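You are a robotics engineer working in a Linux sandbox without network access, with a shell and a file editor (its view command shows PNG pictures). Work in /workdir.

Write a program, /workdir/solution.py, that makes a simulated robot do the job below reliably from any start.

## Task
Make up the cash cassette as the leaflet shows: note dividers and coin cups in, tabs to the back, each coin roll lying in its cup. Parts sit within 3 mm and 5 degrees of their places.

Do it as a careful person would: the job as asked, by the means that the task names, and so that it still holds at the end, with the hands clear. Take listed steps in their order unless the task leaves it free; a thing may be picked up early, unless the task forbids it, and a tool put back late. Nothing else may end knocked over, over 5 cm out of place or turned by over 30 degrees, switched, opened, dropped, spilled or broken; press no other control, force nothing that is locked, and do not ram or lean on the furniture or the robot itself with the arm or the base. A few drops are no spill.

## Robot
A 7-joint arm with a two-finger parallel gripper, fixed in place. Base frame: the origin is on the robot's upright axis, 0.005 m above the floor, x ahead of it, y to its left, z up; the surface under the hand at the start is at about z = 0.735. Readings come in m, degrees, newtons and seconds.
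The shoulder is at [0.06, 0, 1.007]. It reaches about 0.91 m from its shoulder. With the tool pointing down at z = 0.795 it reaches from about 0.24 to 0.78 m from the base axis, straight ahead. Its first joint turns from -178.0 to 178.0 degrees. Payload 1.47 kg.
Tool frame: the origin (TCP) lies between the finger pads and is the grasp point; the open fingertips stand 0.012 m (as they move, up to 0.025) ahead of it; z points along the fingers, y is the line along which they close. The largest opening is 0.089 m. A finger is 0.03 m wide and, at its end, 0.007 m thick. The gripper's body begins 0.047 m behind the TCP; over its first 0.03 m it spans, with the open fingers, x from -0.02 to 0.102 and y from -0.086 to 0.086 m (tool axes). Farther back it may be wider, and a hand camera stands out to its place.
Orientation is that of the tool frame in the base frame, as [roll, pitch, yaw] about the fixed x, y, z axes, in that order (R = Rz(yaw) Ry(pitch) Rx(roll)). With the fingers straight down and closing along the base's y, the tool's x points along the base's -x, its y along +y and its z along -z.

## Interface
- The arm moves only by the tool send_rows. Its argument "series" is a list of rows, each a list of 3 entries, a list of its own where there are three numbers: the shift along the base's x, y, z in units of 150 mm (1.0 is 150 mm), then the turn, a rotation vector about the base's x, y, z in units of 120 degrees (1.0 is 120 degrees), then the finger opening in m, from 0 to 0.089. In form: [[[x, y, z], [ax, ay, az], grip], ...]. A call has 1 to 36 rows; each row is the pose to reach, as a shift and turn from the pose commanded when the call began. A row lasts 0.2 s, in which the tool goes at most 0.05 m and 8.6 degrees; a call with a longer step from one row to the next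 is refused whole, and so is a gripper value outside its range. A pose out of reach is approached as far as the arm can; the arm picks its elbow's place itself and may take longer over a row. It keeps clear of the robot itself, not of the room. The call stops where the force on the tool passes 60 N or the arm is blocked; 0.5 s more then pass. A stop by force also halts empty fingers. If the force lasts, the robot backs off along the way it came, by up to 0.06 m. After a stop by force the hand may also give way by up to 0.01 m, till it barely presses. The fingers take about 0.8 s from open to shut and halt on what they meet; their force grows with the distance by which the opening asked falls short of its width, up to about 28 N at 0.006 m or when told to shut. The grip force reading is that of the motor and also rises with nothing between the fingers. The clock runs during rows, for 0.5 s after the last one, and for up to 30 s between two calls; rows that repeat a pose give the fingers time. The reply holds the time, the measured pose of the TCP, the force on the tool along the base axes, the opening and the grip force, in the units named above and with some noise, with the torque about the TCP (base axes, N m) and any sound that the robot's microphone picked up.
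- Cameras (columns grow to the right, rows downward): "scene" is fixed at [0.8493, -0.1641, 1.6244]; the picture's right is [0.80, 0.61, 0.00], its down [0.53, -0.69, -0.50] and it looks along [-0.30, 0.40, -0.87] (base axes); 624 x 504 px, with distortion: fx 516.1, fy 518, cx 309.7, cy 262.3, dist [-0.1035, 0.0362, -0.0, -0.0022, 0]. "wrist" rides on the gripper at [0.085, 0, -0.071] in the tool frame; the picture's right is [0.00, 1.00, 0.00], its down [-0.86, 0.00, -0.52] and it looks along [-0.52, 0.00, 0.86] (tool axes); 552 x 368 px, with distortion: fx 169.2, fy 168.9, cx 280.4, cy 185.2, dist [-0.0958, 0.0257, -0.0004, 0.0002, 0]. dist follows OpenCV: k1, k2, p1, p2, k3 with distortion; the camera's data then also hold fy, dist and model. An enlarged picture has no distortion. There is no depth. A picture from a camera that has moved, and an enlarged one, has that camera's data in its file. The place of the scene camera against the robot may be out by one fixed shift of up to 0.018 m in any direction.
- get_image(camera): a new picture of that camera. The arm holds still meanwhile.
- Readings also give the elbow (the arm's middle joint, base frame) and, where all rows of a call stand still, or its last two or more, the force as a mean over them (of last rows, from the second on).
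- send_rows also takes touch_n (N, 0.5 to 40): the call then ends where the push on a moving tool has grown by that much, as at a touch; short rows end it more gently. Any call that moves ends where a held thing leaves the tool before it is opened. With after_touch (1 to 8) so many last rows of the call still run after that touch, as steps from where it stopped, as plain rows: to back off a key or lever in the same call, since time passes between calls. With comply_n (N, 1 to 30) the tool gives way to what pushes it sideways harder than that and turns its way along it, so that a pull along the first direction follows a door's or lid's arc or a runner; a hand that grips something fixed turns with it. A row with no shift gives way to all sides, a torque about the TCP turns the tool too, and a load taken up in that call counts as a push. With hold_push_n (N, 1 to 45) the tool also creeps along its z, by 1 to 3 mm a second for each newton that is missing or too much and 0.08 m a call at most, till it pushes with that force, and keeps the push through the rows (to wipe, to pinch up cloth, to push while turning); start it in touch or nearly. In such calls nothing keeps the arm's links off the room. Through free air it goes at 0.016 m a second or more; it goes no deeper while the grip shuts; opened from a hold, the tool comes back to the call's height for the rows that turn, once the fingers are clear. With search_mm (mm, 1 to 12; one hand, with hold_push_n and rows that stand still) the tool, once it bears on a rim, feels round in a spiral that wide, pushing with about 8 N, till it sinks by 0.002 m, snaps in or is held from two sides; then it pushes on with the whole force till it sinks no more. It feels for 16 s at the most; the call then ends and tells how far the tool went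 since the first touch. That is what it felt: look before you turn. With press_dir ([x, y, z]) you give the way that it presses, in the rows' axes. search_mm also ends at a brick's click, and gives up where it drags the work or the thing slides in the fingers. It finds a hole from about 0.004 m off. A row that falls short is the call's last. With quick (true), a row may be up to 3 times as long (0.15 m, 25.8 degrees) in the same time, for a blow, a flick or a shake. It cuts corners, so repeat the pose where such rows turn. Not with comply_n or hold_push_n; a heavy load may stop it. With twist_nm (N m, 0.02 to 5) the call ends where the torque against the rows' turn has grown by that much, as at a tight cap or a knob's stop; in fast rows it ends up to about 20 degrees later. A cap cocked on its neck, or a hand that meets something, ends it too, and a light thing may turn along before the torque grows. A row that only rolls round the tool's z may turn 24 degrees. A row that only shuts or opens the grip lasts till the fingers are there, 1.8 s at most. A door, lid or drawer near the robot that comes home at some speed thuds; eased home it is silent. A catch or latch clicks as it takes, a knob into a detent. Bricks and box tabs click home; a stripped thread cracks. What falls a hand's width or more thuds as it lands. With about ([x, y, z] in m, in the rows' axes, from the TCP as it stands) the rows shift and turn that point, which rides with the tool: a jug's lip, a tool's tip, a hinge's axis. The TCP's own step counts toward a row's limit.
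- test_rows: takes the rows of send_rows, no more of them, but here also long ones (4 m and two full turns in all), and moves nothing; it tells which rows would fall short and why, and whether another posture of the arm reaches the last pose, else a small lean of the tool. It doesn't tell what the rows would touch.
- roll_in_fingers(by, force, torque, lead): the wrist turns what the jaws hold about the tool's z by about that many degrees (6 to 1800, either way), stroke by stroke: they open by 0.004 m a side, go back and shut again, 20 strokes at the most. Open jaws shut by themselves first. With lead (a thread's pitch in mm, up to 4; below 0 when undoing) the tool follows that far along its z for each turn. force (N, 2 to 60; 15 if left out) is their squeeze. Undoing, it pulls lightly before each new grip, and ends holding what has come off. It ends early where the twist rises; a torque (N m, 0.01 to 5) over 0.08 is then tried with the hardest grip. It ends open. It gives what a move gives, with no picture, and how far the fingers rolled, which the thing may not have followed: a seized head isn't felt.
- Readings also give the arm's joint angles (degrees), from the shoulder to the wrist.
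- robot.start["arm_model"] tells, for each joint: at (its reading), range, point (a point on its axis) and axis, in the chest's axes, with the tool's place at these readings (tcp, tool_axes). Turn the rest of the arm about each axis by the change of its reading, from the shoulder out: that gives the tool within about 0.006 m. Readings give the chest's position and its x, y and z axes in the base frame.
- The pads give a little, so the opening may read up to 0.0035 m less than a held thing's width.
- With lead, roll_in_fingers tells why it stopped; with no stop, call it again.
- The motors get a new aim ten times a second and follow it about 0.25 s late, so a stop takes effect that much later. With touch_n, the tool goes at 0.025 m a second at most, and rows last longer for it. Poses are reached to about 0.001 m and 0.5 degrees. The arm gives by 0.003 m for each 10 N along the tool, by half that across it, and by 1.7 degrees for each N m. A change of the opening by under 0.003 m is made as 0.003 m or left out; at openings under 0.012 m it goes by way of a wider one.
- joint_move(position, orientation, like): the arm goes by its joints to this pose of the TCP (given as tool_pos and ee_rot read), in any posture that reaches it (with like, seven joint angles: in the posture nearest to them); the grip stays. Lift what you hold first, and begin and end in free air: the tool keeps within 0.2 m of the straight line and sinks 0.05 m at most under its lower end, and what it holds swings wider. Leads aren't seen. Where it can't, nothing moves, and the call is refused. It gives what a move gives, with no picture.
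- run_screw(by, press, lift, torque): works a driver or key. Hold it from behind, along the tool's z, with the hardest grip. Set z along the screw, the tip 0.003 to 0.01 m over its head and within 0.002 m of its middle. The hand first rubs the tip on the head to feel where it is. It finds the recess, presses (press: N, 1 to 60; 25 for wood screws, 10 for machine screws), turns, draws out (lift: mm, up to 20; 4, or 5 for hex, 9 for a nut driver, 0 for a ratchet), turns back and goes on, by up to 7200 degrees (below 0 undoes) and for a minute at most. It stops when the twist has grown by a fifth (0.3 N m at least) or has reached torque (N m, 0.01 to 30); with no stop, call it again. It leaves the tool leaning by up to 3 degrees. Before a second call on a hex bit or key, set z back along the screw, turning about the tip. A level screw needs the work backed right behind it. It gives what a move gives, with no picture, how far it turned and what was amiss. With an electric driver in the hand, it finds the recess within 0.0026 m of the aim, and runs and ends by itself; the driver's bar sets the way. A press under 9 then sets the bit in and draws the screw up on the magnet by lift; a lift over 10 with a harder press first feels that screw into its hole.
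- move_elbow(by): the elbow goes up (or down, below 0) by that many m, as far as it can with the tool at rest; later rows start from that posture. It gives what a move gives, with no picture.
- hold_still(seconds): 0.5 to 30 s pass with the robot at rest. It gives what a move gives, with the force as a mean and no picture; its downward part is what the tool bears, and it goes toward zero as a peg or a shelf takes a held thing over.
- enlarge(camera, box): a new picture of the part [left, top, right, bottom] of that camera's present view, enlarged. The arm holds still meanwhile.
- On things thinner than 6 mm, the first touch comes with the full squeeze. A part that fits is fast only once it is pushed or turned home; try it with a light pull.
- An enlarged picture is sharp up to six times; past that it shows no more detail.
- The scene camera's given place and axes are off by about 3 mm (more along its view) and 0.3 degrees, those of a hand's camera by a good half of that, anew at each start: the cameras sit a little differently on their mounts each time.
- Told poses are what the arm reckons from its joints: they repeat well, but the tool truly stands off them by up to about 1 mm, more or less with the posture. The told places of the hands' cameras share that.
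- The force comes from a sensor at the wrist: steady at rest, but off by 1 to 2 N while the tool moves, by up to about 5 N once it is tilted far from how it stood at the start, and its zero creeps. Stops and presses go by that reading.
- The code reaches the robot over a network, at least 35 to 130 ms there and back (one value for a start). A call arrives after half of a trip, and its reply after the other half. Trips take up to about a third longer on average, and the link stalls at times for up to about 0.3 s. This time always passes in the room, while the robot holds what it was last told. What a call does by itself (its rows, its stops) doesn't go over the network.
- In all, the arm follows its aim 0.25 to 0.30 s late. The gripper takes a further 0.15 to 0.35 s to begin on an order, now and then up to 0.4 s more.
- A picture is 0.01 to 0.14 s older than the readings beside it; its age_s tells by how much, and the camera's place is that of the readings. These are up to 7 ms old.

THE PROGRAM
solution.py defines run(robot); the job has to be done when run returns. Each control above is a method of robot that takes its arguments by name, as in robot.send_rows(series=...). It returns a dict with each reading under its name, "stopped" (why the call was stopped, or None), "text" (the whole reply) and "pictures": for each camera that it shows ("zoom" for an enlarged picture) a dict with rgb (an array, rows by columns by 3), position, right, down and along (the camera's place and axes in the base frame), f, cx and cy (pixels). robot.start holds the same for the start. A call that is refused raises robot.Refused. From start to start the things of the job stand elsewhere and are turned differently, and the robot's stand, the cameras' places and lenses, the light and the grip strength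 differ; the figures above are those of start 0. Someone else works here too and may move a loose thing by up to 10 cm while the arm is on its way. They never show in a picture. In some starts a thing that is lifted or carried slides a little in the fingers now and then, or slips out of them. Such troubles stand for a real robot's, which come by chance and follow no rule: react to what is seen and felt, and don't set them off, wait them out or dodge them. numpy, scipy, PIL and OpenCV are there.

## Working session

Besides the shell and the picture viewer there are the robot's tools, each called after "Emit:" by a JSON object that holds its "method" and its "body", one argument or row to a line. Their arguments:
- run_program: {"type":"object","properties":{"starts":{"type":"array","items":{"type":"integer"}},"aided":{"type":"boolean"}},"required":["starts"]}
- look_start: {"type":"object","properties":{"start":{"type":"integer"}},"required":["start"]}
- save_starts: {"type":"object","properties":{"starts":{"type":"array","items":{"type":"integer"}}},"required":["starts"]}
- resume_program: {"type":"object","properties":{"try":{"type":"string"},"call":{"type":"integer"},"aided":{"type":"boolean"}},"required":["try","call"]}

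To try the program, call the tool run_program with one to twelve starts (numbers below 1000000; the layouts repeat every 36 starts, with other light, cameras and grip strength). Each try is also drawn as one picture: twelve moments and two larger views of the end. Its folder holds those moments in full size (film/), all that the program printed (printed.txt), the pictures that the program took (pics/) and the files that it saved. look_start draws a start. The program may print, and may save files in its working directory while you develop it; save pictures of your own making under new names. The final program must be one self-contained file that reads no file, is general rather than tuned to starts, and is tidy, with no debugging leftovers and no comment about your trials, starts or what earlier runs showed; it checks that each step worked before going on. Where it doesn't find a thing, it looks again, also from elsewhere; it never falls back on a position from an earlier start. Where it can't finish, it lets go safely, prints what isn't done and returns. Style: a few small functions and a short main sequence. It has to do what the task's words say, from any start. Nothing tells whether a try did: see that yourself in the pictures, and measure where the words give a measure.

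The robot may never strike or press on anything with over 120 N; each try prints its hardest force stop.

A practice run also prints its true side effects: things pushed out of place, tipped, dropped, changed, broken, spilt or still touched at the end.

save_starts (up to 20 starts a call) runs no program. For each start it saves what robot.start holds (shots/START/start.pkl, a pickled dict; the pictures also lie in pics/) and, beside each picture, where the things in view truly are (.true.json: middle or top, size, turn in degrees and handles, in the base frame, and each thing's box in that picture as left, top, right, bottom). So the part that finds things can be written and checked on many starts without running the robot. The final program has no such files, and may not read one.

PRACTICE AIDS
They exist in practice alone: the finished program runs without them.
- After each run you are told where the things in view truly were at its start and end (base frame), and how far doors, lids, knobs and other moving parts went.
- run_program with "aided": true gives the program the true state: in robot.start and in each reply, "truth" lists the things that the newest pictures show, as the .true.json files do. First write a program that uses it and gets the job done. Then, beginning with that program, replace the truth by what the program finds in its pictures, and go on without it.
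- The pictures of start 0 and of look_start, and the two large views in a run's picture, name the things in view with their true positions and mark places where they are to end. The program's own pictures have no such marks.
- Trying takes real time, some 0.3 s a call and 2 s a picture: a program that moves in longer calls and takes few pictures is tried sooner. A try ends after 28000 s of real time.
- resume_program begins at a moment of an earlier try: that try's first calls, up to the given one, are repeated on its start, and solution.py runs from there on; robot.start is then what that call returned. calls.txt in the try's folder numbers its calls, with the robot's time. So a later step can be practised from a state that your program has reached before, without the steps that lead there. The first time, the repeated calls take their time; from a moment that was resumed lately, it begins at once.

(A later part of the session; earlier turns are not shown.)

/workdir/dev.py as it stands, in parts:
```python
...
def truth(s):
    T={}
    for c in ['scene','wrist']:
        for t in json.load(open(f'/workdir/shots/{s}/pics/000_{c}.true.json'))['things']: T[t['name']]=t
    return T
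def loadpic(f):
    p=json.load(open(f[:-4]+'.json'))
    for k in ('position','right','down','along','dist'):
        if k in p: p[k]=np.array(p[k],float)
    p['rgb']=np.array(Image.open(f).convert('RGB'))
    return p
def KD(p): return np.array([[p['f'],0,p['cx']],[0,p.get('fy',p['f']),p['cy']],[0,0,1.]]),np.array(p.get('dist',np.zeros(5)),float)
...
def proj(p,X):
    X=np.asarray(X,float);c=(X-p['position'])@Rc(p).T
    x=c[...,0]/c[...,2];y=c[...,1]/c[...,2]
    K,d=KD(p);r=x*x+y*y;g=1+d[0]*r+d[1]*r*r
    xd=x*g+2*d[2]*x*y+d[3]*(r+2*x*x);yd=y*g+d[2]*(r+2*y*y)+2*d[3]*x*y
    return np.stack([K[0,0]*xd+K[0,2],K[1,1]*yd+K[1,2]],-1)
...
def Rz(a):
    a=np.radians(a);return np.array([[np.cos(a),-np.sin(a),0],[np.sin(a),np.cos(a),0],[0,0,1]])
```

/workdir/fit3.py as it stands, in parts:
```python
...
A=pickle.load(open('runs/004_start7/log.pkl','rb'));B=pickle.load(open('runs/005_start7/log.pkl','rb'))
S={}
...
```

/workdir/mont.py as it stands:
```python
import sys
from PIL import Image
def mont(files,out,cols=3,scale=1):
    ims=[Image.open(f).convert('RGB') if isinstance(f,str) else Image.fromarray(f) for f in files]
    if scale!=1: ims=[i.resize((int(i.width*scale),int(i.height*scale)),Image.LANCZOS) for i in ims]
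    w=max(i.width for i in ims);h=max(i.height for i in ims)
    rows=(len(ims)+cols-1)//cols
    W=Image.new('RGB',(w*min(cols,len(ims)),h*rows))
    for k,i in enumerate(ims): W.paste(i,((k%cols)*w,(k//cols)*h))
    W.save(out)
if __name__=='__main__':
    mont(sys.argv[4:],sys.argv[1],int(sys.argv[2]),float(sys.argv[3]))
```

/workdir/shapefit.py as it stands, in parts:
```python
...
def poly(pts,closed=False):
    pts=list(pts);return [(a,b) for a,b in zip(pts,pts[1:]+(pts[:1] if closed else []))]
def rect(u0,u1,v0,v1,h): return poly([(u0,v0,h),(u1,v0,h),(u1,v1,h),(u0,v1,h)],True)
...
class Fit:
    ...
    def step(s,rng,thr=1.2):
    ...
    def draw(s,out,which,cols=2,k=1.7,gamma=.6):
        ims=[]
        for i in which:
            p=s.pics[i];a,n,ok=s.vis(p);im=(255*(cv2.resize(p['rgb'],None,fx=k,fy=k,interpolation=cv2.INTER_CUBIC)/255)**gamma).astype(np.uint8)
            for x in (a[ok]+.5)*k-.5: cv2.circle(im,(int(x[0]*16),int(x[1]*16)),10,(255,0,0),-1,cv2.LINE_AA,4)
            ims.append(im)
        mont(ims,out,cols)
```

```bash
cd /workdir && cat > fit5.py <<'EOF'
from shapefit import *
import glob,dev
cal=pickle.load(open('v/cal.pkl','rb'))
def tip(g): return 12+np.sqrt(55**2-(g/2-9.035)**2)-42.04
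def finger(q):
    g=q['g'];t=tip(g)+q['dz'];E=[];B=[];X,T,r=q['X'],q['T'],4
    for s in(-1,1):
        y0=s*(g/2+q['y0']);y1=s*(g/2+T);y2=s*(g/2+q['T2']);t2=t-q['b']
        E+=[((X,y1,t-r),(X,y1,t-16)),((X-.6,y0,t-q['e']),(X-.6,y1,t-q['e'])),((X-r,y0,t),(-X+r,y0,t)),((-X,y0,t-r),(-X,y0,t-30))]
        E+=[((q['X2'],y2,t2-8),(q['X2'],y2,t2-30))]
    return E,B
ims=[];rows=[]
for f,c in cal.items():
    L=pickle.load(open(f,'rb'));p=L[5];p['held']=1
    w={k:v for k,v in c.items() if k[:5]=='wrist'}
    sh=dict(dz=0,X=15,T=6,T2=12.5,y0=0,e=2)
    F=Fit([p],finger,dict(x=0,y=0,z=0,yaw=0,s=1,g=p['grip']*1e3,b=7,X2=9,**sh,**w),dict(**{k:1e-3 for k in w},y=1,**{k:1.5 for k in sh}),step=.7,hand=False)
    for r in(10,8,6,5,4,3,2):F.step(r,thr=3)
    rows.append([F.par[k] for k in ['y',*sh]]);print(f[5:16],np.round(rows[-1],2))
    if len(ims)<2: F.draw(f'v/t{len(ims)}.png',[0],k=1.5);ims.append(f'v/t{len(ims)}.png')
print(['y',*sh],np.median(rows,0))
mont(ims,'v/a.png',2)
def divider(q):
    V,H,c,t=q['V'],q['H'],q['c'],q['t'];E=[]
    pr=[(-V,14),(-V,H-c),(-V+c,H),(V-c,H),(V,H-c),(V,14)]
    for s in(-1,1): E+=poly([(s*t,v,h) for v,h in pr])
    E+=[((-t,v,h),(t,v,h)) for v,h in pr[1:-1]]
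    return E,[(-t,t,-V,V,0,H-c),(-t,t,-V+c,V-c,0,H)]
def rack(q):
    U,V,H=q['U'],q['V'],q['H']
    return rect(-U,U,-V,V,H)+rect(-U,U,-V,V,0)+[((u,v,0),(u,v,H)) for u in(-U,U) for v in(-V,V)],[(-U,U,-V,V,0,H)]+[(-3,3,v-33,v+33,0,76) for v in(-100,0,100)]
from fit3 import A,B,S,lock,cal as c7
c7=dict(c7);c7['wrist2']-=3.9
R=np.array([S[9][k] for k in('right','down','along')]);e=R@[0,0,3.9]
for k in range(3): c7[f'scene{k}']+=e[k]
pics=[A[8],A[10],A[12],B[7],S[9],S[10]];n={f'n{i}_{k}':.5 for i in range(len(pics)) for k in range(3)}
for xy in((747,115),(805.3,204.7),(863.6,294.5)):
    sh=dict(V=32,H=70,c=8,t=2)
    F=Fit(pics,divider,dict(x=xy[0],y=xy[1],z=751.5,yaw=-33,ry=0,s=1.07,**sh,**c7),dict(x=2,y=2,ry=1,yaw=1,**lock,**n,**{k:2 for k in sh}),step=1.5)
    for r in(10,8,6,5,4,3,3,2,2):F.step(r)
    print({k:round(F.par[k],2) for k in['x','y','yaw','ry',*sh]})
sh=dict(U=12,V=144,H=14)
F=Fit(pics,rack,dict(x=805,y=204.7,z=747.3,yaw=-33,s=1.07,**sh,**c7),dict(x=2,y=2,yaw=1,**lock,**n,**{k:3 for k in sh}),step=2)
for r in(10,8,6,5,4,3,3,2,2):F.step(r)
print({k:round(F.par[k],2) for k in['x','y','yaw',*sh]})
EOF
python3 fit5.py 2>&1 | sed 's/np.float64//g'
```

```text
007_start37 [ 0.04  0.29 15.85  7.   13.48  0.34  1.68]
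007_start39 [ 0.09  0.18 15.4   3.59 12.5   1.1   1.35]
007_start40 [-0.7  -0.57 15.37  7.25 13.57  0.34  0.61]
007_start41 [ 0.1  -0.29 15.83  6.92 13.36  0.2   1.6 ]
007_start42 [ 0.12  2.2  14.48  8.79 14.88  0.61  3.3 ]
007_start45 [ 0.99  2.19 14.26  8.25 14.17  0.28 -0.37]
007_start49 [-0.23 -2.73 17.09  5.09 12.06  0.65  1.84]
007_start54 [ 0.46 -1.56 16.15  6.87 13.43  0.34  2.28]
007_start62 [ 0.68  0.61 16.19  6.23 12.78 -0.64  1.31]
007_start65 [ 0.38  1.5  15.22  3.89 11.69  1.15  0.6 ]
['y', 'dz', 'X', 'T', 'T2', 'y0', 'e'] [ 0.10688653  0.23638611 15.61232078  6.89479725 13.39493684  0.34298298
  1.47721067]
{'x': (748.44), 'y': (115.48), 'yaw': (-33.0), 'ry': (-1.06), 'V': (31.69), 'H': (72.56), 'c': (8.5), 't': (2.0)}
{'x': (806.77), 'y': (205.37), 'yaw': (-32.94), 'ry': (-0.47), 'V': (31.98), 'H': (70.9), 'c': (8.56), 't': (2.06)}
{'x': (864.79), 'y': (294.03), 'yaw': (-32.92), 'ry': (-0.22), 'V': (32.1), 'H': (76.11), 'c': (10.01), 't': (1.99)}
{'x': (804.99), 'y': (203.74), 'yaw': (-33.13), 'U': (14.73), 'V': (142.86), 'H': (17.83)}
```

View /workdir/v/a.png

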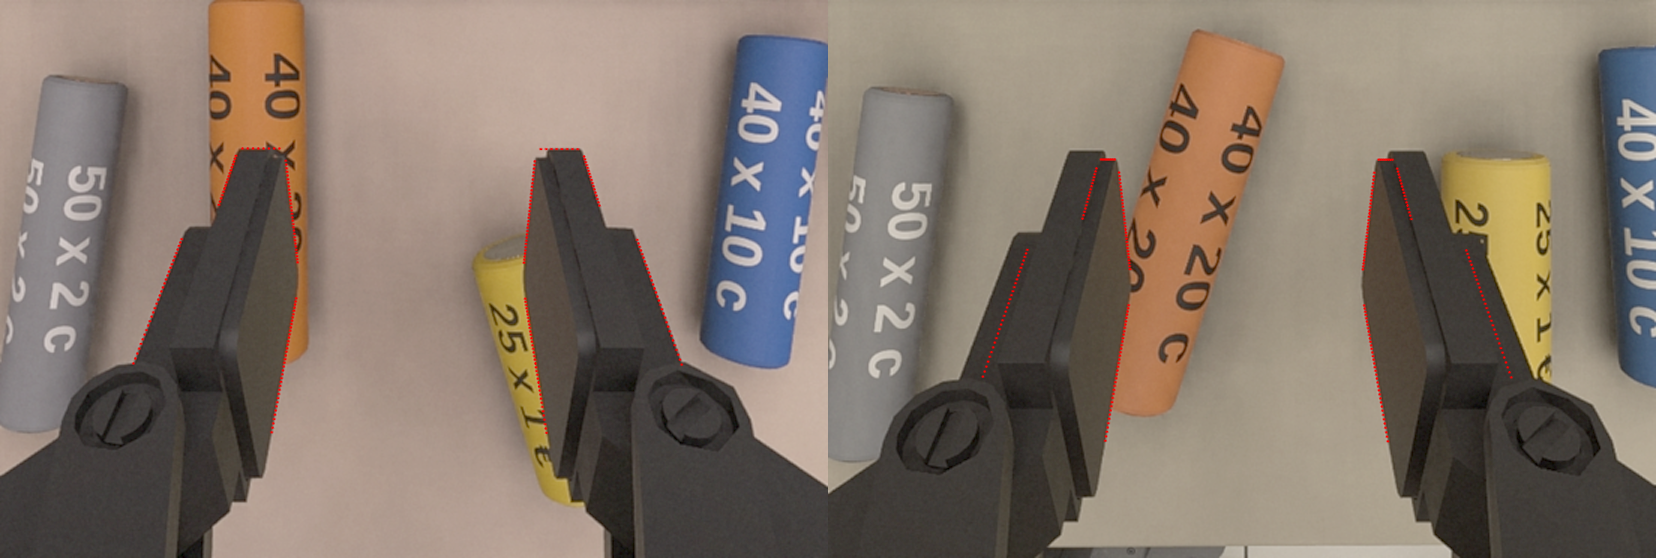

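```bash
cd /workdir
cat > col.py <<'EOF'
from dev import *
np.set_printoptions(precision=2,suppress=True,linewidth=200)
cal=pickle.load(open('v/cal.pkl','rb'))
def pix(p,c,size,yaw,k=.7):
    C=np.array([[x,y,z] for x in(-k,k) for y in(-k,k) for z in(-.3,.1)])*size/2@Rz(yaw).T+c
    m=np.zeros(p['rgb'].shape[:2],np.uint8);a=proj(p,C)
    if a.min()<0 or a[:,0].max()>550 or a[:,1].max()>290: return None
    cv2.fillConvexPoly(m,cv2.convexHull(a.astype(np.int32)),1);return p['rgb'][m>0].astype(np.float32)
S={}
for f in cal:
    L=pickle.load(open(f,'rb'));T={t['name']:t for t in L[0]['truth']};c=T['cash cassette']
    ref=pix(L[1],np.array(c['centre']),np.array(c['size']),c['yaw']).mean(0)
    body=L[0]['rgb'][325:360,220:340].reshape(-1,3).mean(0)
    print(f[5:16],ref,ref/ref.mean(),body,body/body.mean(),end=' ')
    for p in L[2:4]:
        tb=np.median(pix(p,np.array(c['centre'])+Rz(c['yaw'])@[0,-.125,-.03],np.array([.1,.02,0]),c['yaw']),0)/ref*ref.mean()
        hsv=lambda x:cv2.cvtColor(np.float32(x).reshape(1,-1,3),cv2.COLOR_RGB2HSV)[0]
        print(hsv(tb)[0],end='')
        for n,t in T.items():
            x=pix(p,np.array(t['centre']),np.array(t['size']),t['yaw'])
            if x is None: continue
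            h=np.median(hsv(x/ref*ref.mean()),0) if 'five' not in n else hsv(np.median(x/ref*ref.mean(),0))[0]
            if h[0]>330:h[0]-=360
            S.setdefault(n,[]).append([h[0],h[1],h[2]/tb.mean(),h[2]/ref.mean()])
    print()
for n in sorted(S): a=np.array(S[n]);print(n.ljust(24),a.min(0),np.median(a,0),a.max(0))
EOF
python3 col.py
```

```text
007_start37 [49.91 46.7  48.01] [1.04 0.97 1.  ] [151.09 141.76 127.15] [1.08 1.01 0.91] [ 29.35   0.25 151.63][ 28.15   0.25 146.8 ]
007_start39 [40.4  38.34 36.16] [1.05 1.   0.94] [142.42 132.6  116.93] [1.09 1.01 0.89] [ 41.1    0.18 137.47][ 42.19   0.18 121.36]
007_start40 [60.2  57.9  53.45] [1.05 1.01 0.93] [190.6  176.97 166.54] [1.07 0.99 0.94] [ 37.41   0.28 162.43][ 37.42   0.28 161.48]
007_start41 [38.2  40.89 45.08] [0.92 0.99 1.09] [128.25 131.31 139.79] [0.96 0.99 1.05] [ 26.01   0.19 119.18][ 27.04   0.19 112.68]
007_start42 [45.27 43.38 43.35] [1.03 0.99 0.99] [146.74 145.81 141.17] [1.01 1.01 0.98] [ 44.12   0.21 163.27][ 44.12   0.21 163.27]
007_start45 [46.46 50.07 56.78] [0.91 0.98 1.11] [130.51 136.77 142.56] [0.96 1.   1.04] [ 40.89   0.24 114.95][ 43.2    0.26 106.7 ]
007_start49 [42.19 43.66 42.87] [0.98 1.02 1.  ] [144.38 153.24 145.73] [0.98 1.04 0.99] [ 26.48   0.24 150.51][ 26.69   0.24 145.43]
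007_start54 [44.54 40.95 37.06] [1.09 1.   0.91] [113.26 103.98  96.44] [1.08 0.99 0.92] [ 55.92   0.19 109.15][57.91  0.19 95.39]
007_start62 [44.29 44.4  46.38] [0.98 0.99 1.03] [144.97 135.16 137.05] [1.04 0.97 0.99] [ 41.9    0.22 111.83][ 43.18   0.24 109.8 ]
007_start65 [58.52 60.39 63.63] [0.96 0.99 1.05] [157.26 154.05 152.95] [1.02 1.   0.99] [ 34.7    0.28 139.32][ 33.52   0.28 119.57]
cash cassette            [177.53   0.02   0.24   0.64] [198.     0.03   0.35   0.87] [213.46   0.06   0.48   1.05]
fifty cent coin cup      [123.82   0.48   0.46   1.04] [130.92   0.56   0.53   1.38] [141.19   0.61   0.75   1.64]
fifty cent coin roll     [117.32   0.31   0.67   1.14] [124.22   0.38   0.86   2.23] [130.62   0.51   1.07   2.84]
five cent coin cup       [-7.85  0.66  0.63  1.45] [0.52 0.7  0.71 1.95] [11.72  0.79  1.06  2.39]
five cent coin roll      [-7.93  0.49  0.85  1.86] [-1.32  0.62  1.08  2.93] [6.45 0.7  1.58 3.48]
one cent coin cup        [37.93  0.07  0.8   1.95] [44.75  0.09  0.97  2.5 ] [56.29  0.11  1.31  2.87]
one euro coin cup        [38.04  0.71  0.85  1.91] [42.14  0.76  0.96  2.57] [49.19  0.84  1.37  3.  ]
one euro coin roll       [39.06  0.65  0.85  2.01] [44.01  0.74  1.21  2.96] [48.3   0.84  1.9   4.18]
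ten cent coin cup        [215.97   0.55   0.49   1.34] [219.36   0.64   0.64   1.61] [226.35   0.79   0.81   2.18]
ten cent coin roll       [212.79   0.34   0.47   1.55] [215.87   0.45   0.89   2.4 ] [220.39   0.57   1.22   3.  ]
twenty cent coin cup     [13.88  0.67  0.78  1.86] [19.47  0.73  0.88  2.42] [27.64  0.85  1.24  2.78]
twenty cent coin roll    [17.31  0.62  0.79  1.88] [20.81  0.7   1.03  2.66] [25.44  0.79  1.8   3.73]
two cent coin cup        [102.94   0.02   0.44   1.03] [188.29   0.02   0.5    1.31] [209.94   0.04   0.68   1.5 ]
two cent coin roll       [33.55  0.02  0.69  1.46] [46.88  0.04  0.84  2.13] [183.6    0.08   1.12   2.63]
two euro coin cup        [260.03   0.4    0.45   1.09] [263.8    0.48   0.51   1.39] [268.78   0.55   0.75   1.68]
two euro coin roll       [262.63   0.3    0.74   1.57] [267.34   0.43   0.83   2.22] [273.26   0.51   1.18   2.77]
```

```bash
cd /workdir && python3 - <<'EOF'
from dev import *
import itertools
def P(t):
    return (np.array([[-1,-1,0],[1,-1,0],[1,1,0],[-1,1,0]])*t['size']/2@Rz(t['yaw']).T+t['centre'])[:,:2]*1000
def dist(a,b):
    return min(min(-cv2.pointPolygonTest(np.float32(p),tuple(x),True) for x in q) for p,q in((a,b),(b,a)))
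sh=lambda n:n.replace(' coin','').replace(' cent','c').replace(' euro','E').replace('cash ','')
for s in range(36):
    T=truth(s);o=[]
    for a,b in itertools.combinations(T,2):
        d=dist(P(T[a]),P(T[b]))
        if d<14:o.append(f'{sh(a)}/{sh(b)} {d:.0f}')
    print(s,'; '.join(o))
EOF
```

```text
0 
1 
2 
3 
4 
5 
6 
7 
8 
9 
10 
11 
12 
13 
14 
15 
16 
17 
18 
19 
20 
21 
22 
23 
24 
25 
26 
27 
28 
29 
30 
31 
32 
33 
34 
35 
```

```bash
cd /workdir && python3 - <<'EOF'
from dev import *
import itertools
def P(t):
    return (np.array([[-1,-1,0],[1,-1,0],[1,1,0],[-1,1,0]])*t['size']/2@Rz(t['yaw']).T+t['centre'])[:,:2]*1000
def dist(a,b):
    return min(min(-cv2.pointPolygonTest(np.float32(p),tuple(x),True) for x in q) for p,q in((a,b),(b,a)))
sh=lambda n:n.replace(' coin','').replace(' cent','c').replace(' euro','E').replace('cash ','')
for s in range(36):
    T=truth(s);o=[]
    for a,b in itertools.combinations(T,2):
        d=dist(P(T[a]),P(T[b]))
        if d<18:o.append(f'{sh(a)}/{sh(b)} {d:.0f}')
    if o:print(s,'; '.join(o))
EOF
```

```text
0 twentyc roll/twoc roll 17
1 fiftyc cup/twoc cup 16
2 twoE roll/twoc roll 18; fiftyc cup/twoc cup 18
3 oneE roll/tenc roll 17
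6 twentyc roll/twoc roll 17
7 cassette/twoE cup 16; cassette/oneE cup 18; twoE cup/tenc cup 17; oneE cup/twoc cup 16
8 oneE cup/tenc roll 18
9 fiftyc cup/twoc cup 17
11 cassette/twoc cup 17
17 twentyc roll/twoc roll 16
21 twoE roll/twoc roll 16
23 twoE cup/fivec cup 17; twentyc cup/tenc cup 17
25 twoE roll/twoc roll 18; oneE roll/tenc roll 15
26 cassette/fiftyc roll 15; twoE roll/twoc roll 16
31 cassette/oneE roll 18
32 twoE cup/fivec cup 17; oneE cup/onec cup 17
34 oneE cup/onec cup 18; oneE roll/tenc roll 17
35 twentyc roll/twoc roll 18
```

```bash
cd /workdir && cat > main.py <<'EOF'
"""Make up the cash cassette: note dividers, then coin cups, then coin rolls.

Things are found by colour and measured by fitting their edges in the hand camera's pictures.
Lengths are in mm, angles in degrees, poses are 4x4 matrices in the robot's base frame.
A thing's own axes are x to the right, y to the back and z up.
"""
import itertools
from dataclasses import dataclass

import cv2
import numpy as np
from numpy.linalg import inv, norm
from scipy.spatial.transform import Rotation

# Left to right as in the leaflet: name, colour, roll diameter, roll length.
COINS = [("2 euro", "purple", 26.2, 56.0), ("1 euro", "yellow", 23.7, 59.3),
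         ("50 cent", "green", 24.7, 96.2), ("20 cent", "orange", 22.7, 86.6),
         ("10 cent", "blue", 20.2, 78.2), ("5 cent", "red", 21.7, 84.5),
         ("2 cent", "grey", 19.2, 84.5), ("1 cent", "white", 16.7, 84.5)]
# Hue, its spread and the least saturation.
HUES = {"purple": (266, 25, 0.22), "yellow": (46, 14, 0.48), "green": (126, 26, 0.25),
        "orange": (21, 11, 0.52), "blue": (217, 20, 0.28), "red": (357, 15, 0.42),
        "teal": (176, 22, 0.25)}
SHOULDER = np.array([60.0, 0.0, 1007.0])
CAMERA = np.array([85.0, 0.0, -71.0])
CAMERA_TILT = 31
TABLE_GUESS = 740
UP = np.array([0.0, 0.0, 1.0])
# How freely a fit may shift (mm), turn (degrees) and resize (fraction) a thing.
RESTING = (20, 20, 1.0, 0.3, 0.3, 20, 0)
LOOSE = (20, 20, 5, 4, 4, 20, 0)
HELD = (10, 10, 2, 3, 3, 15, 0)
UNSIZED = (30, 30, 15, 0, 0, 20, 0.05)


class Trouble(Exception):
    """A step did not go as planned."""


# ---------------------------------------------------------------- geometry

def shift(x=0.0, y=0.0, z=0.0):
    pose = np.eye(4)
    pose[:3, 3] = x, y, z
    return pose


def turn(x=0.0, y=0.0, z=0.0):
    pose = np.eye(4)
    pose[:3, :3] = Rotation.from_rotvec([x, y, z], degrees=True).as_matrix()
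    return pose


def apply(pose, points):
    return np.asarray(points) @ pose[:3, :3].T + pose[:3, 3]


def unit(vectors):
    return vectors / (norm(vectors, axis=-1, keepdims=True) + 1e-12)


def turn_between(a, b):
    return Rotation.from_matrix(b[:3, :3] @ a[:3, :3].T).as_rotvec(degrees=True)


def close_to(a, b, mm, degrees):
    return norm(a[:3, 3] - b[:3, 3]) < mm and norm(turn_between(a, b)) < degrees


def bearing(vector):
    return np.degrees(np.arctan2(vector[1], vector[0]))


def wrap(angle):
    return (angle + 180) % 360 - 180


def grid(*axes):
    return np.array(list(itertools.product(*axes)), float)


class Solid:
    """A set of oriented boxes."""

    def __init__(self, centres, axes, halves):
        self.centres, self.axes, self.halves = centres, axes, halves

    @staticmethod
    def of(spans, scale=1.0):
        spans = np.array(spans, float).reshape(-1, 3, 2) * scale
        return Solid(spans.mean(2), np.tile(np.eye(3), (len(spans), 1, 1)), np.ptp(spans, axis=2) / 2)

    @staticmethod
    def join(solids):
        return Solid(*map(np.concatenate, zip(*[(s.centres, s.axes, s.halves) for s in solids])))

    def at(self, pose, grow=0.0):
        size = norm(pose[:3, 0])
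        return Solid(apply(pose, self.centres), self.axes @ pose[:3, :3].T / size, self.halves * size + grow)

    def corners(self):
        return (self.centres[:, None] + grid(*[(-1, 1)] * 3) * self.halves[:, None] @ self.axes).reshape(-1, 3)

    def hides(self, points, eye):
        """Which of the points have a box between themselves and the eye."""
        start = np.einsum("bij,bj->bi", self.axes, eye - self.centres)
        rays = np.einsum("bij,pj->pbi", self.axes, points - eye) + 1e-9
        a, b = (-self.halves - start) / rays, (self.halves - start) / rays
        enter, leave = np.minimum(a, b).max(2), np.maximum(a, b).min(2)
        return ((enter < leave) & (enter > 0) & (enter < 1)).any(1)

    def gap(self, other, most=30.0):
        """Clearance to another solid along separating axes; negative where they overlap."""
        apart = other.centres - self.centres[:, None]
        spans = [np.einsum("bi,bij->bj", s.halves, abs(s.axes)) for s in (self, other)]
        i, j = np.nonzero((abs(apart) - spans[0][:, None] - spans[1]).max(2) < most)
        a, b = self.axes[i], other.axes[j]
        axes = unit(np.concatenate([a, b, np.cross(a[:, :, None], b[:, None]).reshape(-1, 9, 3) + 1e-6], 1))
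        gaps = (abs(axes @ apart[i, j, :, None]) - abs(axes @ a.transpose(0, 2, 1)) @ self.halves[i, :, None]
                - abs(axes @ b.transpose(0, 2, 1)) @ other.halves[j, :, None])
        return gaps.max(1).min(initial=most)


# ---------------------------------------------------------------- shapes

def chain(*points):
    return list(zip(points, points[1:]))


def outline(x0, x1, y0, y1, z):
    return chain((x0, y0, z), (x1, y0, z), (x1, y1, z), (x0, y1, z), (x0, y0, z))


def uprights(xs, ys, z0, z1):
    return [((x, y, z0), (x, y, z1)) for x in xs for y in ys]


class Shape:
    """Boxes for contact and hiding, points on edges for measuring, the body's half size for finding."""

    def __init__(self, boxes, edges, half, scale, spacing=2.5):
        self.solid, self.half = Solid.of(boxes, scale), np.array(half) * scale
        samples = []
        for a, b in np.array(edges, float) * scale:
            count = max(1, int(norm(b - a) / spacing))
            samples += [(a + (b - a) * (k + 0.5) / count, unit(b - a)) for k in range(count)]
        self.samples = np.array(samples)

    def edges(self, eye):
        """Edge points in sight of the eye and the edges' directions there, in the shape's own axes."""
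        shown = ~self.solid.at(np.eye(4), -0.3).hides(self.samples[:, 0], eye)
        return self.samples[shown, 0], self.samples[shown, 1]

    def tidy(self, pose):
        return pose


class Roll(Shape):
    """A cylinder along y, whose outline depends on the viewpoint."""

    def __init__(self, diameter, length, scale):
        r, end = diameter / 2, length / 2
        boxes = [(-r, r, -end, end, -0.6 * r, 0.6 * r), (-0.6 * r, 0.6 * r, -end, end, -r, r)]
        super().__init__(boxes, [], (r, end, r), scale)

    def edges(self, eye):
        r, end = self.half[:2]
        facing = np.arctan2(eye[2], eye[0])
        side = np.arccos(min(1.0, r / np.hypot(eye[0], eye[2])))
        sides = grid((facing - side, facing + side), np.linspace(2 - end, end - 2, 30))
        ends = grid(facing + side * np.linspace(-0.7, 0.7, 14), (0.4 - end, end - 0.4))
        ends[:, 0] += np.pi * (eye[1] * np.sign(ends[:, 1]) > end)
        angle, y = np.vstack([sides, ends]).T
        around = np.c_[-np.sin(angle), 0 * y, np.cos(angle)]
        around[:len(sides)] = 0, 1, 0
        return np.c_[r * np.cos(angle), y, r * np.sin(angle)], around

    def tidy(self, pose):
        """The same pose, spun about the roll's axis so that z points up."""
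        return pose @ turn(y=np.degrees(np.arctan2(pose[2, 0], pose[2, 2])))


def cassette_shape(scale):
    boxes = [(-210, 210, -97, 97, 0, 6), (-210, 210, 91, 97, 0, 55), (-210, 210, -97, -89, 0, 24.5),
             (-210, 210, 19, 25, 0, 24.5)]
    edges = outline(-210, 210, -97, 97, 1) + outline(-202, 202, 25, 91, 6)
    edges += outline(-202, 202, -89.7, 19, 24.7) + chain((-202, 25, 24.5), (202, 25, 24.5))
    edges += chain((-210, 25, 24.5), (-210, -97, 24.5), (210, -97, 24.5), (210, 25, 24.5))
    for x, y in ((210, 97), (202, 91)):
        edges += chain((-x, 25, 26), (-x, 25, 55), (-x, y, 55), (x, y, 55), (x, 25, 55), (x, 25, 26))
    for x in (-206, 206):
        boxes += [(x - 4, x + 4, -97, 25, 0, 24.5), (x - 4, x + 4, 25, 97, 0, 55)]
    for x in range(-153, 154, 51):
        boxes.append((x - 2, x + 2, -89, 19, 0, 18.5))
        edges += outline(x - 2, x + 2, -88, 18, 18.5)
    for x, y in grid((-106.9, -97.1, -4.9, 4.9, 97.1, 106.9), (30, 86)):
        boxes.append((x - 2.5, x + 2.5, y - 5, y + 5, 0, 24))
        edges += outline(x - 2.5, x + 2.5, y - 5, y + 5, 24)
    return Shape(boxes, edges, (210, 97, 0), scale, spacing=4.5)


def cup_shape(scale):
    boxes = [(-23, 23, -53.5, 53.5, -15, -11), (-23, -20, -53.5, 53.5, -15, 15), (20, 23, -53.5, 53.5, -15, 15),
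             (-23, 23, -53.5, -50.5, -15, 15), (-23, 23, 50.5, 53.5, -15, 15), (-18, 18, 50.5, 53.5, 14, 33)]
    edges = outline(-22.9, 22.9, -53.4, 53.4, 15) + outline(-20.1, 20.1, -50.6, 50.6, 15)
    edges += outline(-23, 23, -53.5, 53.5, -14) + outline(-17.8, 17.8, 50.6, 53.4, 32.8)
    edges += uprights((-23, 23), (-53.5, 53.5), -14, 15) + uprights((-18, 18), (50.6, 53.4), 15, 32)
    return Shape(boxes, edges, (23, 53.5, 15), scale)


def divider_shape(scale):
    profile = [(-32, -33), (-32, 26), (-23, 35), (23, 35), (32, 26), (32, -33)]
    boxes = [(-2, 2, -32, 32, -35, 26), (-2, 2, -27.5, 27.5, 0, 30.5), (-2, 2, -23, 23, 0, 35)]
    edges = [((-2, y, z), (2, y, z)) for y, z in profile[1:-1]] * 3 + [((0, -31, -35), (0, 31, -35))]
    for x in (-2, 2):
        edges += chain(*[(x, y, z) for y, z in profile])
    return Shape(boxes, edges, (2, 32, 35), scale, spacing=1.7)


def fingertip(opening):
    """How far the fingertips stand ahead of the TCP; they swing on 55 mm links."""
    return np.sqrt(55 ** 2 - (opening / 2 - 9) ** 2) - 30


def hand_solid(opening):
    """Fingers, links, body, camera and wrist, in the tool's axes."""
    boxes = [(-22, 22, -53, 53, -80, -47), (-38, 38, -53, 53, -200, -80),
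             (66, 104, -15, 15, -95, -47), (-100, 100, -100, 100, -290, -200)]
    tip = fingertip(opening)
    finger = [(13, 0, 7, 4, 0), (16, 0, 7, 44, 3), (9.5, 7, 13.5, 44, 7), (15, 2, 22, 62, 42), (8, 2, 42, 100, 56)]
    for side, (x, y0, y1, z0, z1) in itertools.product((-1, 1), finger):
        boxes.append((-x, x, side * (opening / 2 + y0), side * (opening / 2 + y1), tip - z0, tip - z1))
    return Solid.of(boxes)


# ---------------------------------------------------------------- parts and their grasps

def pointing_down(tilt):
    """Tool axes with the fingers closing along x and leaning by tilt towards y, the camera on the y side."""
    return turn(x=tilt) @ turn(z=90) @ turn(x=180)


@dataclass(eq=False)
class Grasp:
    tool: np.ndarray
    width: float
    cost: float


def pinches(edge, width, depth, offsets, best_tilt, cost, offset_cost=0.05):
    """Grasps reaching depth below the y axis of the frame edge, at many tilts and from both sides."""
    grasps = []
    for side, tilt, offset in itertools.product((0, 180), (-45, -30, -15, 0, 15, 30, 38, 45, 52, 58), offsets):
        lean = np.radians(tilt)
        corner = 12 * abs(np.sin(lean)) + 4 - 4 * np.cos(lean)
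        tip = shift(0, offset + np.clip(tilt / 4, -8, 8), corner - depth)
        tool = edge @ turn(z=side) @ tip @ pointing_down(tilt) @ shift(z=-fingertip(width))
        grasps.append(Grasp(tool, width, cost + abs(tilt - best_tilt) / 15 + abs(offset) * offset_cost))
    return grasps


def cup_grasps(s):
    along = np.array([0, -12, 12, -24, 24]) * s
    grasps = pinches(shift(z=15 * s), 46 * s, 10, along, 15, 2)
    for x in (-21.5 * s, 21.5 * s):
        grasps += pinches(shift(x, 0, 15 * s), 3 * s, 14 * s, along, 30, 0)
    grasps += pinches(shift(0, -52 * s, 15 * s) @ turn(z=90), 3 * s, 12, (0,), 0, 4)
    return grasps + pinches(shift(0, 52 * s, 33 * s) @ turn(z=90), 3 * s, 15 * s, (0,), 0, 5)


def divider_grasps(s):
    return pinches(shift(z=35 * s), 4 * s, 28, (0, -8, -16), 30, 0)


def roll_grasps(roll):
    return pinches(np.eye(4), 2 * roll.half[0], 5.5, (0, -6, 6, -12, 12), 0, 0, offset_cost=0.15)


@dataclass(eq=False)
class Thing:
    name: str
    colour: str
    shape: Shape
    rest: float = 0.0
    seat: np.ndarray = None
    entry: float = 0.0
    grasps: list = ()
    pose: np.ndarray = None
    placed: bool = False

    def solid(self, grow=0.0):
        return self.shape.solid.at(self.pose, grow)


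def make_parts(s):
    """The parts at scale s, in the leaflet's order."""
    dividers = [Thing(f"note divider {k + 1}", "teal", divider_shape(s), 39 * s,
                      shift(102 * (k - 1) * s, 58 * s, 41 * s), 50 * s, divider_grasps(s)) for k in range(3)]
    cups, rolls, grasps = [], [], cup_grasps(s)
    for k, (name, colour, diameter, length) in enumerate(COINS):
        bay, roll = shift(51 * (k - 3.5) * s, -35 * s), Roll(diameter, length, s)
        cups.append(Thing(f"{name} cup", colour, cup_shape(s), 15 * s, bay @ shift(z=21 * s), 20 * s, grasps))
        rolls.append(Thing(f"{name} roll", colour, roll, roll.half[0], bay @ shift(z=10 * s + roll.half[0]),
                           26 * s, roll_grasps(roll)))
    return dividers, cups, rolls


# ---------------------------------------------------------------- vision

def sample(image, pixels):
    flat = pixels.reshape(-1, pixels.shape[-2], 2).astype(np.float32)
    parts = [cv2.remap(image, flat[k:k + 30000], None, cv2.INTER_LINEAR) for k in range(0, len(flat), 30000)]
    return np.concatenate(parts).reshape(pixels.shape[:-1] + image.shape[2:])


def ramp(values, low, high):
    return np.clip((values - low) / (high - low), 0, 1)


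class View:
    """An undistorted picture, its camera and the hand as it stood."""

    def __init__(self, picture, hand, eye_error=0.0):
        self.rgb = cv2.GaussianBlur(picture["rgb"].astype(np.float32), (0, 0), 0.7)
        self.tone = np.log(self.rgb + 30)
        self.eye = np.array(picture["position"]) * 1000 - eye_error
        self.axes = np.array([picture[key] for key in ("right", "down", "along")])
        self.f, self.centre = picture["f"], np.array([picture["cx"], picture["cy"]])
        self.size, self.hand = np.array(self.rgb.shape[1::-1]), hand

    def project(self, points):
        local = (points - self.eye) @ self.axes.T
        return local[..., :2] / np.maximum(local[..., 2:], 1) * self.f + self.centre

    def at_height(self, pixels, z):
        rays = np.c_[(pixels - self.centre) / self.f, np.ones(len(pixels))] @ self.axes
        return self.eye + rays * (z - self.eye[2]) / np.minimum(rays[:, 2:], -1e-3)

    def shows(self, points, blockers):
        pixels = self.project(points)
        shown = ((pixels > 4) & (pixels < self.size - 5)).all(1)
        if blockers:
            shown[shown] = ~Solid.join(blockers).hides(points[shown], self.eye)
        return shown

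    def silhouette(self, solid):
        mask = np.zeros(self.rgb.shape[:2], np.uint8)
        for corners in solid.corners().reshape(-1, 8, 3):
            if ((corners - self.eye) @ self.axes[2]).min() > 5:
                cv2.fillConvexPoly(mask, cv2.convexHull(self.project(corners).round().astype(np.int32)), 1)
        return mask > 0

    def across_edges(self, points, directions, reach):
        """Contrast at whole pixels across each edge, and the pixels it crosses per mm that its point moves."""
        pixels = self.project(points)
        along = unit(self.project(points + 0.1 * directions) - pixels)
        across = along[:, ::-1] * [-1, 1]
        line = pixels[:, None] + across[:, None] * np.arange(-reach - 0.5, reach + 1)[:, None]
        line = np.clip([line + k * along[:, None] for k in (-1.5, 0, 1.5)], 0, self.size - 1)
        contrast = norm(np.diff(sample(self.tone, line).mean(0), axis=1), axis=2)
        inward = -((pixels - self.centre) * across).sum(1) / self.f
        depth = (points - self.eye) @ self.axes[2]
        return contrast, np.c_[across, inward] @ self.axes * (self.f / depth)[:, None]


def edge_evidence(shape, pose, views, blockers, axes, reach):
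    """Contrast across the visible edges, and how they move with a shift, turn and resizing in these axes."""
    contrasts, slopes = [np.zeros((0, 2 * reach + 1))], [np.zeros((0, 7))]
    for view in views:
        points, directions = shape.edges(apply(inv(pose), view.eye))
        points, directions = apply(pose, points), directions @ pose[:3, :3].T
        shown = view.shows(points, blockers + view.hand)
        if shown.any():
            contrast, lever = view.across_edges(points[shown], directions[shown], reach)
            arm = points[shown] - pose[:3, 3]
            contrasts.append(contrast)
            slopes.append(np.c_[lever @ axes, np.radians(np.cross(arm, lever) @ axes), (lever * arm).sum(1)])
    return np.vstack(contrasts), np.vstack(slopes)


def best_jump(contrast, slopes, free):
    """The change of three pose values that lays the most edges on contrast."""
    reach = contrast.shape[1] // 2
    every = slice(None, None, 1 + len(slopes) // 300)
    steps = np.mgrid[(slice(-reach + 2, reach - 1),) * 3].reshape(3, -1).T
    jumps = steps / (abs(slopes[:, free]).max(0) + 1e-6)
    columns = np.clip(np.rint(slopes[every, free] @ jumps.T).astype(int) + reach, 0, 2 * reach)
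    merit = np.take_along_axis((contrast / (contrast + 0.12))[every], columns, 1).mean(0)
    change = np.zeros(7)
    change[free] = jumps[np.argmax(merit - 0.0005 * norm(steps, axis=1))]
    return change


def nearest_edges(contrast):
    """For each profile, the offset in pixels of the contrast peak near its middle, and its clearness."""
    offsets = np.arange(1, contrast.shape[1] - 1) - contrast.shape[1] // 2
    left, middle, right = contrast[:, :-2], contrast[:, 1:-1], contrast[:, 2:]
    peaks = middle * ((middle >= left) & (middle > right))
    pick = np.arange(len(peaks)), (np.sqrt(peaks) * np.exp(-offsets ** 2 / 6)).argmax(1)
    fine = 0.5 * (left - right)[pick] / np.minimum((left + right - 2 * middle)[pick], -1e-6)
    return offsets[pick[1]] + np.clip(fine, -1, 1), ramp(peaks[pick], 0.012, 0.05)


def fit(shape, pose, views, freedom, blockers=(), axes=np.eye(3), searches=([0, 1, 5],)):
    """Lay the shape's edges on the pictures'. Returns the pose and the share of its edges that match."""
    freedom, total, support = np.array(freedom, float), np.zeros(7), 0.0
    for free in list(searches) + [None] * 6:
        contrast, slopes = edge_evidence(shape, pose, views, list(blockers), axes, 11 if free else 4)
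        if len(contrast) < 25:
            return pose, 0.0
        if free:
            change = best_jump(contrast, slopes, free)
        else:
            offsets, clear = nearest_edges(contrast)
            support = np.mean(clear * ramp(abs(offsets), 1.5, 0.7))
            weights = clear / (1 + offsets ** 2) ** 2 * min(1.0, 150 / len(clear))
            scaled = slopes * freedom
            step = np.linalg.solve(scaled.T * weights @ scaled + np.eye(7), scaled.T @ (weights * offsets) - total)
            total, change = total + step, step * freedom
        moved = turn(*axes @ change[3:6]) @ pose @ np.diag([1 + change[6]] * 3 + [1])
        moved[:3, 3] = pose[:3, 3] + axes @ change[:3]
        pose = moved
    return pose, support


def cover(shape, places, turns, view, likeness):
    """How well the shape fills a patch of its colour, for every place and turn."""
    inside = grid((-0.7, 0, 0.7), np.linspace(-0.9, 0.9, 5), (-0.5, 0.8)) * shape.half
    ring = grid(np.linspace(-1, 1, 5), np.linspace(-1, 1, 5), (0,))
    ring = ring[abs(ring).max(1) == 1] * (shape.half + 0.15 * shape.half.max() + 3)
    points = places[:, None, None] + np.vstack([inside, ring]) @ turns[:, :3, :3].transpose(0, 2, 1)
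    values = sample(likeness, view.project(points))
    return values[..., :len(inside)].mean(2) - 0.7 * values[..., len(inside):].mean(2)


def guesses(shape, view, likeness, z, count=3):
    """The likeliest upright poses at height z, each a good way from the others."""
    stride = max(1, round(0.08 * shape.half.max() * view.f / (view.eye[2] - z)))
    likeness = cv2.blur(likeness.astype(np.float32), (3, 3))
    places = view.at_height(np.argwhere(likeness[::stride, ::stride] > 0.3)[:, ::-1] * stride, z)
    places = places[norm(places - SHOULDER, axis=1) < 1100]
    if not len(places):
        return []
    places = places[::1 + len(places) // 2500]
    turns = np.array([turn(z=angle) for angle in range(0, 180, 10)])
    merit, found = cover(shape, places, turns, view, likeness), []
    while len(found) < count and merit.max() > 0.15:
        i, j = np.unravel_index(merit.argmax(), merit.shape)
        found.append((shift(*places[i]) @ turns[j], merit[i, j]))
        merit[norm(places - places[i], axis=1) < 0.6 * shape.half.max()] = 0
    return found
EOF
cat > t1.py <<'EOF'
from main import *
import dev,pickle,time
from mont import mont
def undist(p):
    K,d=dev.KD(p);q=dict(p);N=K.copy();N[1,1]=N[0,0];q['rgb']=cv2.undistort(p['rgb'],K,d,None,N);return q
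sh=cassette_shape(1)
for s in range(36):
    v=View(undist(dev.start(s)['pictures']['scene']),[]);c=dev.truth(s)['cash cassette']
    t=time.time()
    val=v.rgb.max(2);lk=ramp(val/np.percentile(val,70),0.65,0.5)
    G=guesses(sh,v,lk,TABLE_GUESS+25)
    print(s,[(np.round(g[:2,3]-np.array(c['centre'][:2])*1000).tolist(),round((bearing(g[:3,0])-c['yaw']+90)%180-90),round(float(m),2)) for g,m in G],round(time.time()-t,2))
EOF
python3 t1.py
```

```text
0 [([-248.0, -437.0], 35, 0.91), ([3.0, 4.0], 5, 0.86), ([147.0, -4.0], 85, 0.83)] 0.08
1 [([2.0, 19.0], 1, 0.78), ([181.0, -68.0], 61, 0.77), ([-206.0, 96.0], 81, 0.73)] 0.02
2 [([-45.0, 38.0], 4, 0.84), ([147.0, -4.0], -86, 0.76), ([-160.0, -573.0], 24, 0.75)] 0.03
3 [([-608.0, -206.0], -73, 0.93), ([-5.0, 143.0], 77, 0.83), ([20.0, 3.0], -3, 0.8)] 0.05
4 [([80.0, 9.0], 71, 0.78), ([-550.0, -216.0], -89, 0.71), ([-56.0, 54.0], 1, 0.69)] 0.02
5 [([-1.0, 5.0], -2, 0.91), ([121.0, -35.0], 88, 0.86), ([-657.0, 687.0], 58, 0.72)] 0.03
6 [([-1.0, 20.0], 2, 0.88), ([121.0, -20.0], 82, 0.77), ([-578.0, -75.0], -78, 0.74)] 0.03
7 [([146.0, 28.0], -77, 0.84), ([-801.0, 343.0], -27, 0.83), ([-819.0, 494.0], 43, 0.74)] 0.03
8 [([23.0, 29.0], 2, 0.91), ([152.0, -20.0], -88, 0.82), ([-387.0, -499.0], 2, 0.73)] 0.03
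9 [([254.0, -540.0], -47, 0.77), ([333.0, -698.0], -47, 0.76), ([-32.0, 70.0], 13, 0.74)] 0.03
10 [([-18.0, 166.0], 66, 0.77), ([70.0, -51.0], 26, 0.68), ([-269.0, -409.0], -34, 0.68)] 0.03
11 [([-46.0, 68.0], 5, 0.83), ([52.0, -46.0], 5, 0.81), ([-591.0, -114.0], -85, 0.8)] 0.04
12 [([14.0, 8.0], 4, 0.82), ([-490.0, -234.0], -16, 0.73), ([151.0, -75.0], 84, 0.67)] 0.03
13 [([-368.0, -349.0], 33, 0.88), ([4.0, 14.0], 3, 0.87), ([121.0, -39.0], -87, 0.71)] 0.04
14 [([12.0, 21.0], -3, 0.9), ([-548.0, -319.0], 37, 0.85), ([-121.0, 102.0], -3, 0.67)] 0.03
15 [([-0.0, 35.0], 0, 0.82), ([-498.0, -284.0], -30, 0.73), ([-293.0, -506.0], 30, 0.73)] 0.03
16 [([-433.0, -117.0], 75, 0.73), ([-155.0, 58.0], 85, 0.73), ([-3.0, 90.0], 75, 0.71)] 0.03
17 [([57.0, -60.0], -1, 0.87), ([-37.0, 60.0], -1, 0.78), ([-443.0, -319.0], -21, 0.72)] 0.03
18 [([-23.0, 4.0], -1, 0.99), ([-188.0, -537.0], 29, 0.8), ([-351.0, -427.0], -61, 0.68)] 0.04
19 [([9.0, -8.0], -1, 0.91), ([-623.0, -166.0], -81, 0.81), ([-91.0, 71.0], 9, 0.7)] 0.04
20 [([2.0, 22.0], -2, 0.91), ([135.0, 7.0], -82, 0.83), ([24.0, 164.0], 88, 0.76)] 0.03
21 [([10.0, 15.0], -6, 0.76), ([158.0, -17.0], 74, 0.71), ([-552.0, 463.0], 54, 0.66)] 0.02
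22 [([156.0, 15.0], 83, 0.75), ([16.0, 44.0], 3, 0.73), ([-592.0, 475.0], 83, 0.65)] 0.02
23 [([-19.0, 33.0], 5, 0.88), ([-185.0, -539.0], 15, 0.77), ([-132.0, 98.0], 5, 0.76)] 0.04
24 [([35.0, -23.0], -2, 0.87), ([-345.0, -672.0], -22, 0.75), ([175.0, -27.0], 88, 0.74)] 0.04
25 [([22.0, -17.0], -1, 0.86), ([186.0, -2.0], 79, 0.72), ([-272.0, -455.0], -21, 0.69)] 0.03
26 [([17.0, -8.0], -5, 0.77), ([-46.0, 114.0], -5, 0.71), ([146.0, -112.0], 65, 0.62)] 0.02
27 [([19.0, 14.0], -3, 0.93), ([142.0, 54.0], 87, 0.86), ([-757.0, 406.0], 17, 0.74)] 0.03
28 [([153.0, 7.0], -88, 0.77), ([24.0, 37.0], 2, 0.74), ([-40.0, 211.0], 82, 0.74)] 0.03
29 [([-444.0, -420.0], -58, 0.86), ([-159.0, 12.0], -78, 0.71), ([11.0, -55.0], 82, 0.68)] 0.02
30 [([4.0, 27.0], 6, 0.88), ([-441.0, -322.0], -34, 0.68), ([-88.0, 121.0], -4, 0.63)] 0.02
31 [([23.0, 9.0], 0, 0.91), ([-210.0, -520.0], 30, 0.82), ([-878.0, 195.0], -10, 0.82)] 0.04
32 [([21.0, 132.0], -89, 0.75), ([133.0, 72.0], -89, 0.73), ([67.0, -62.0], -89, 0.71)] 0.03
33 [([1.0, 13.0], 2, 0.86), ([-255.0, -489.0], 12, 0.83), ([154.0, -27.0], -88, 0.76)] 0.04
34 [([-15.0, 21.0], 2, 0.94), ([-339.0, -442.0], 22, 0.75), ([-480.0, 603.0], -28, 0.68)] 0.04
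35 [([-248.0, -395.0], 32, 0.89), ([27.0, -27.0], 2, 0.84), ([-619.0, 422.0], -88, 0.83)] 0.04
```

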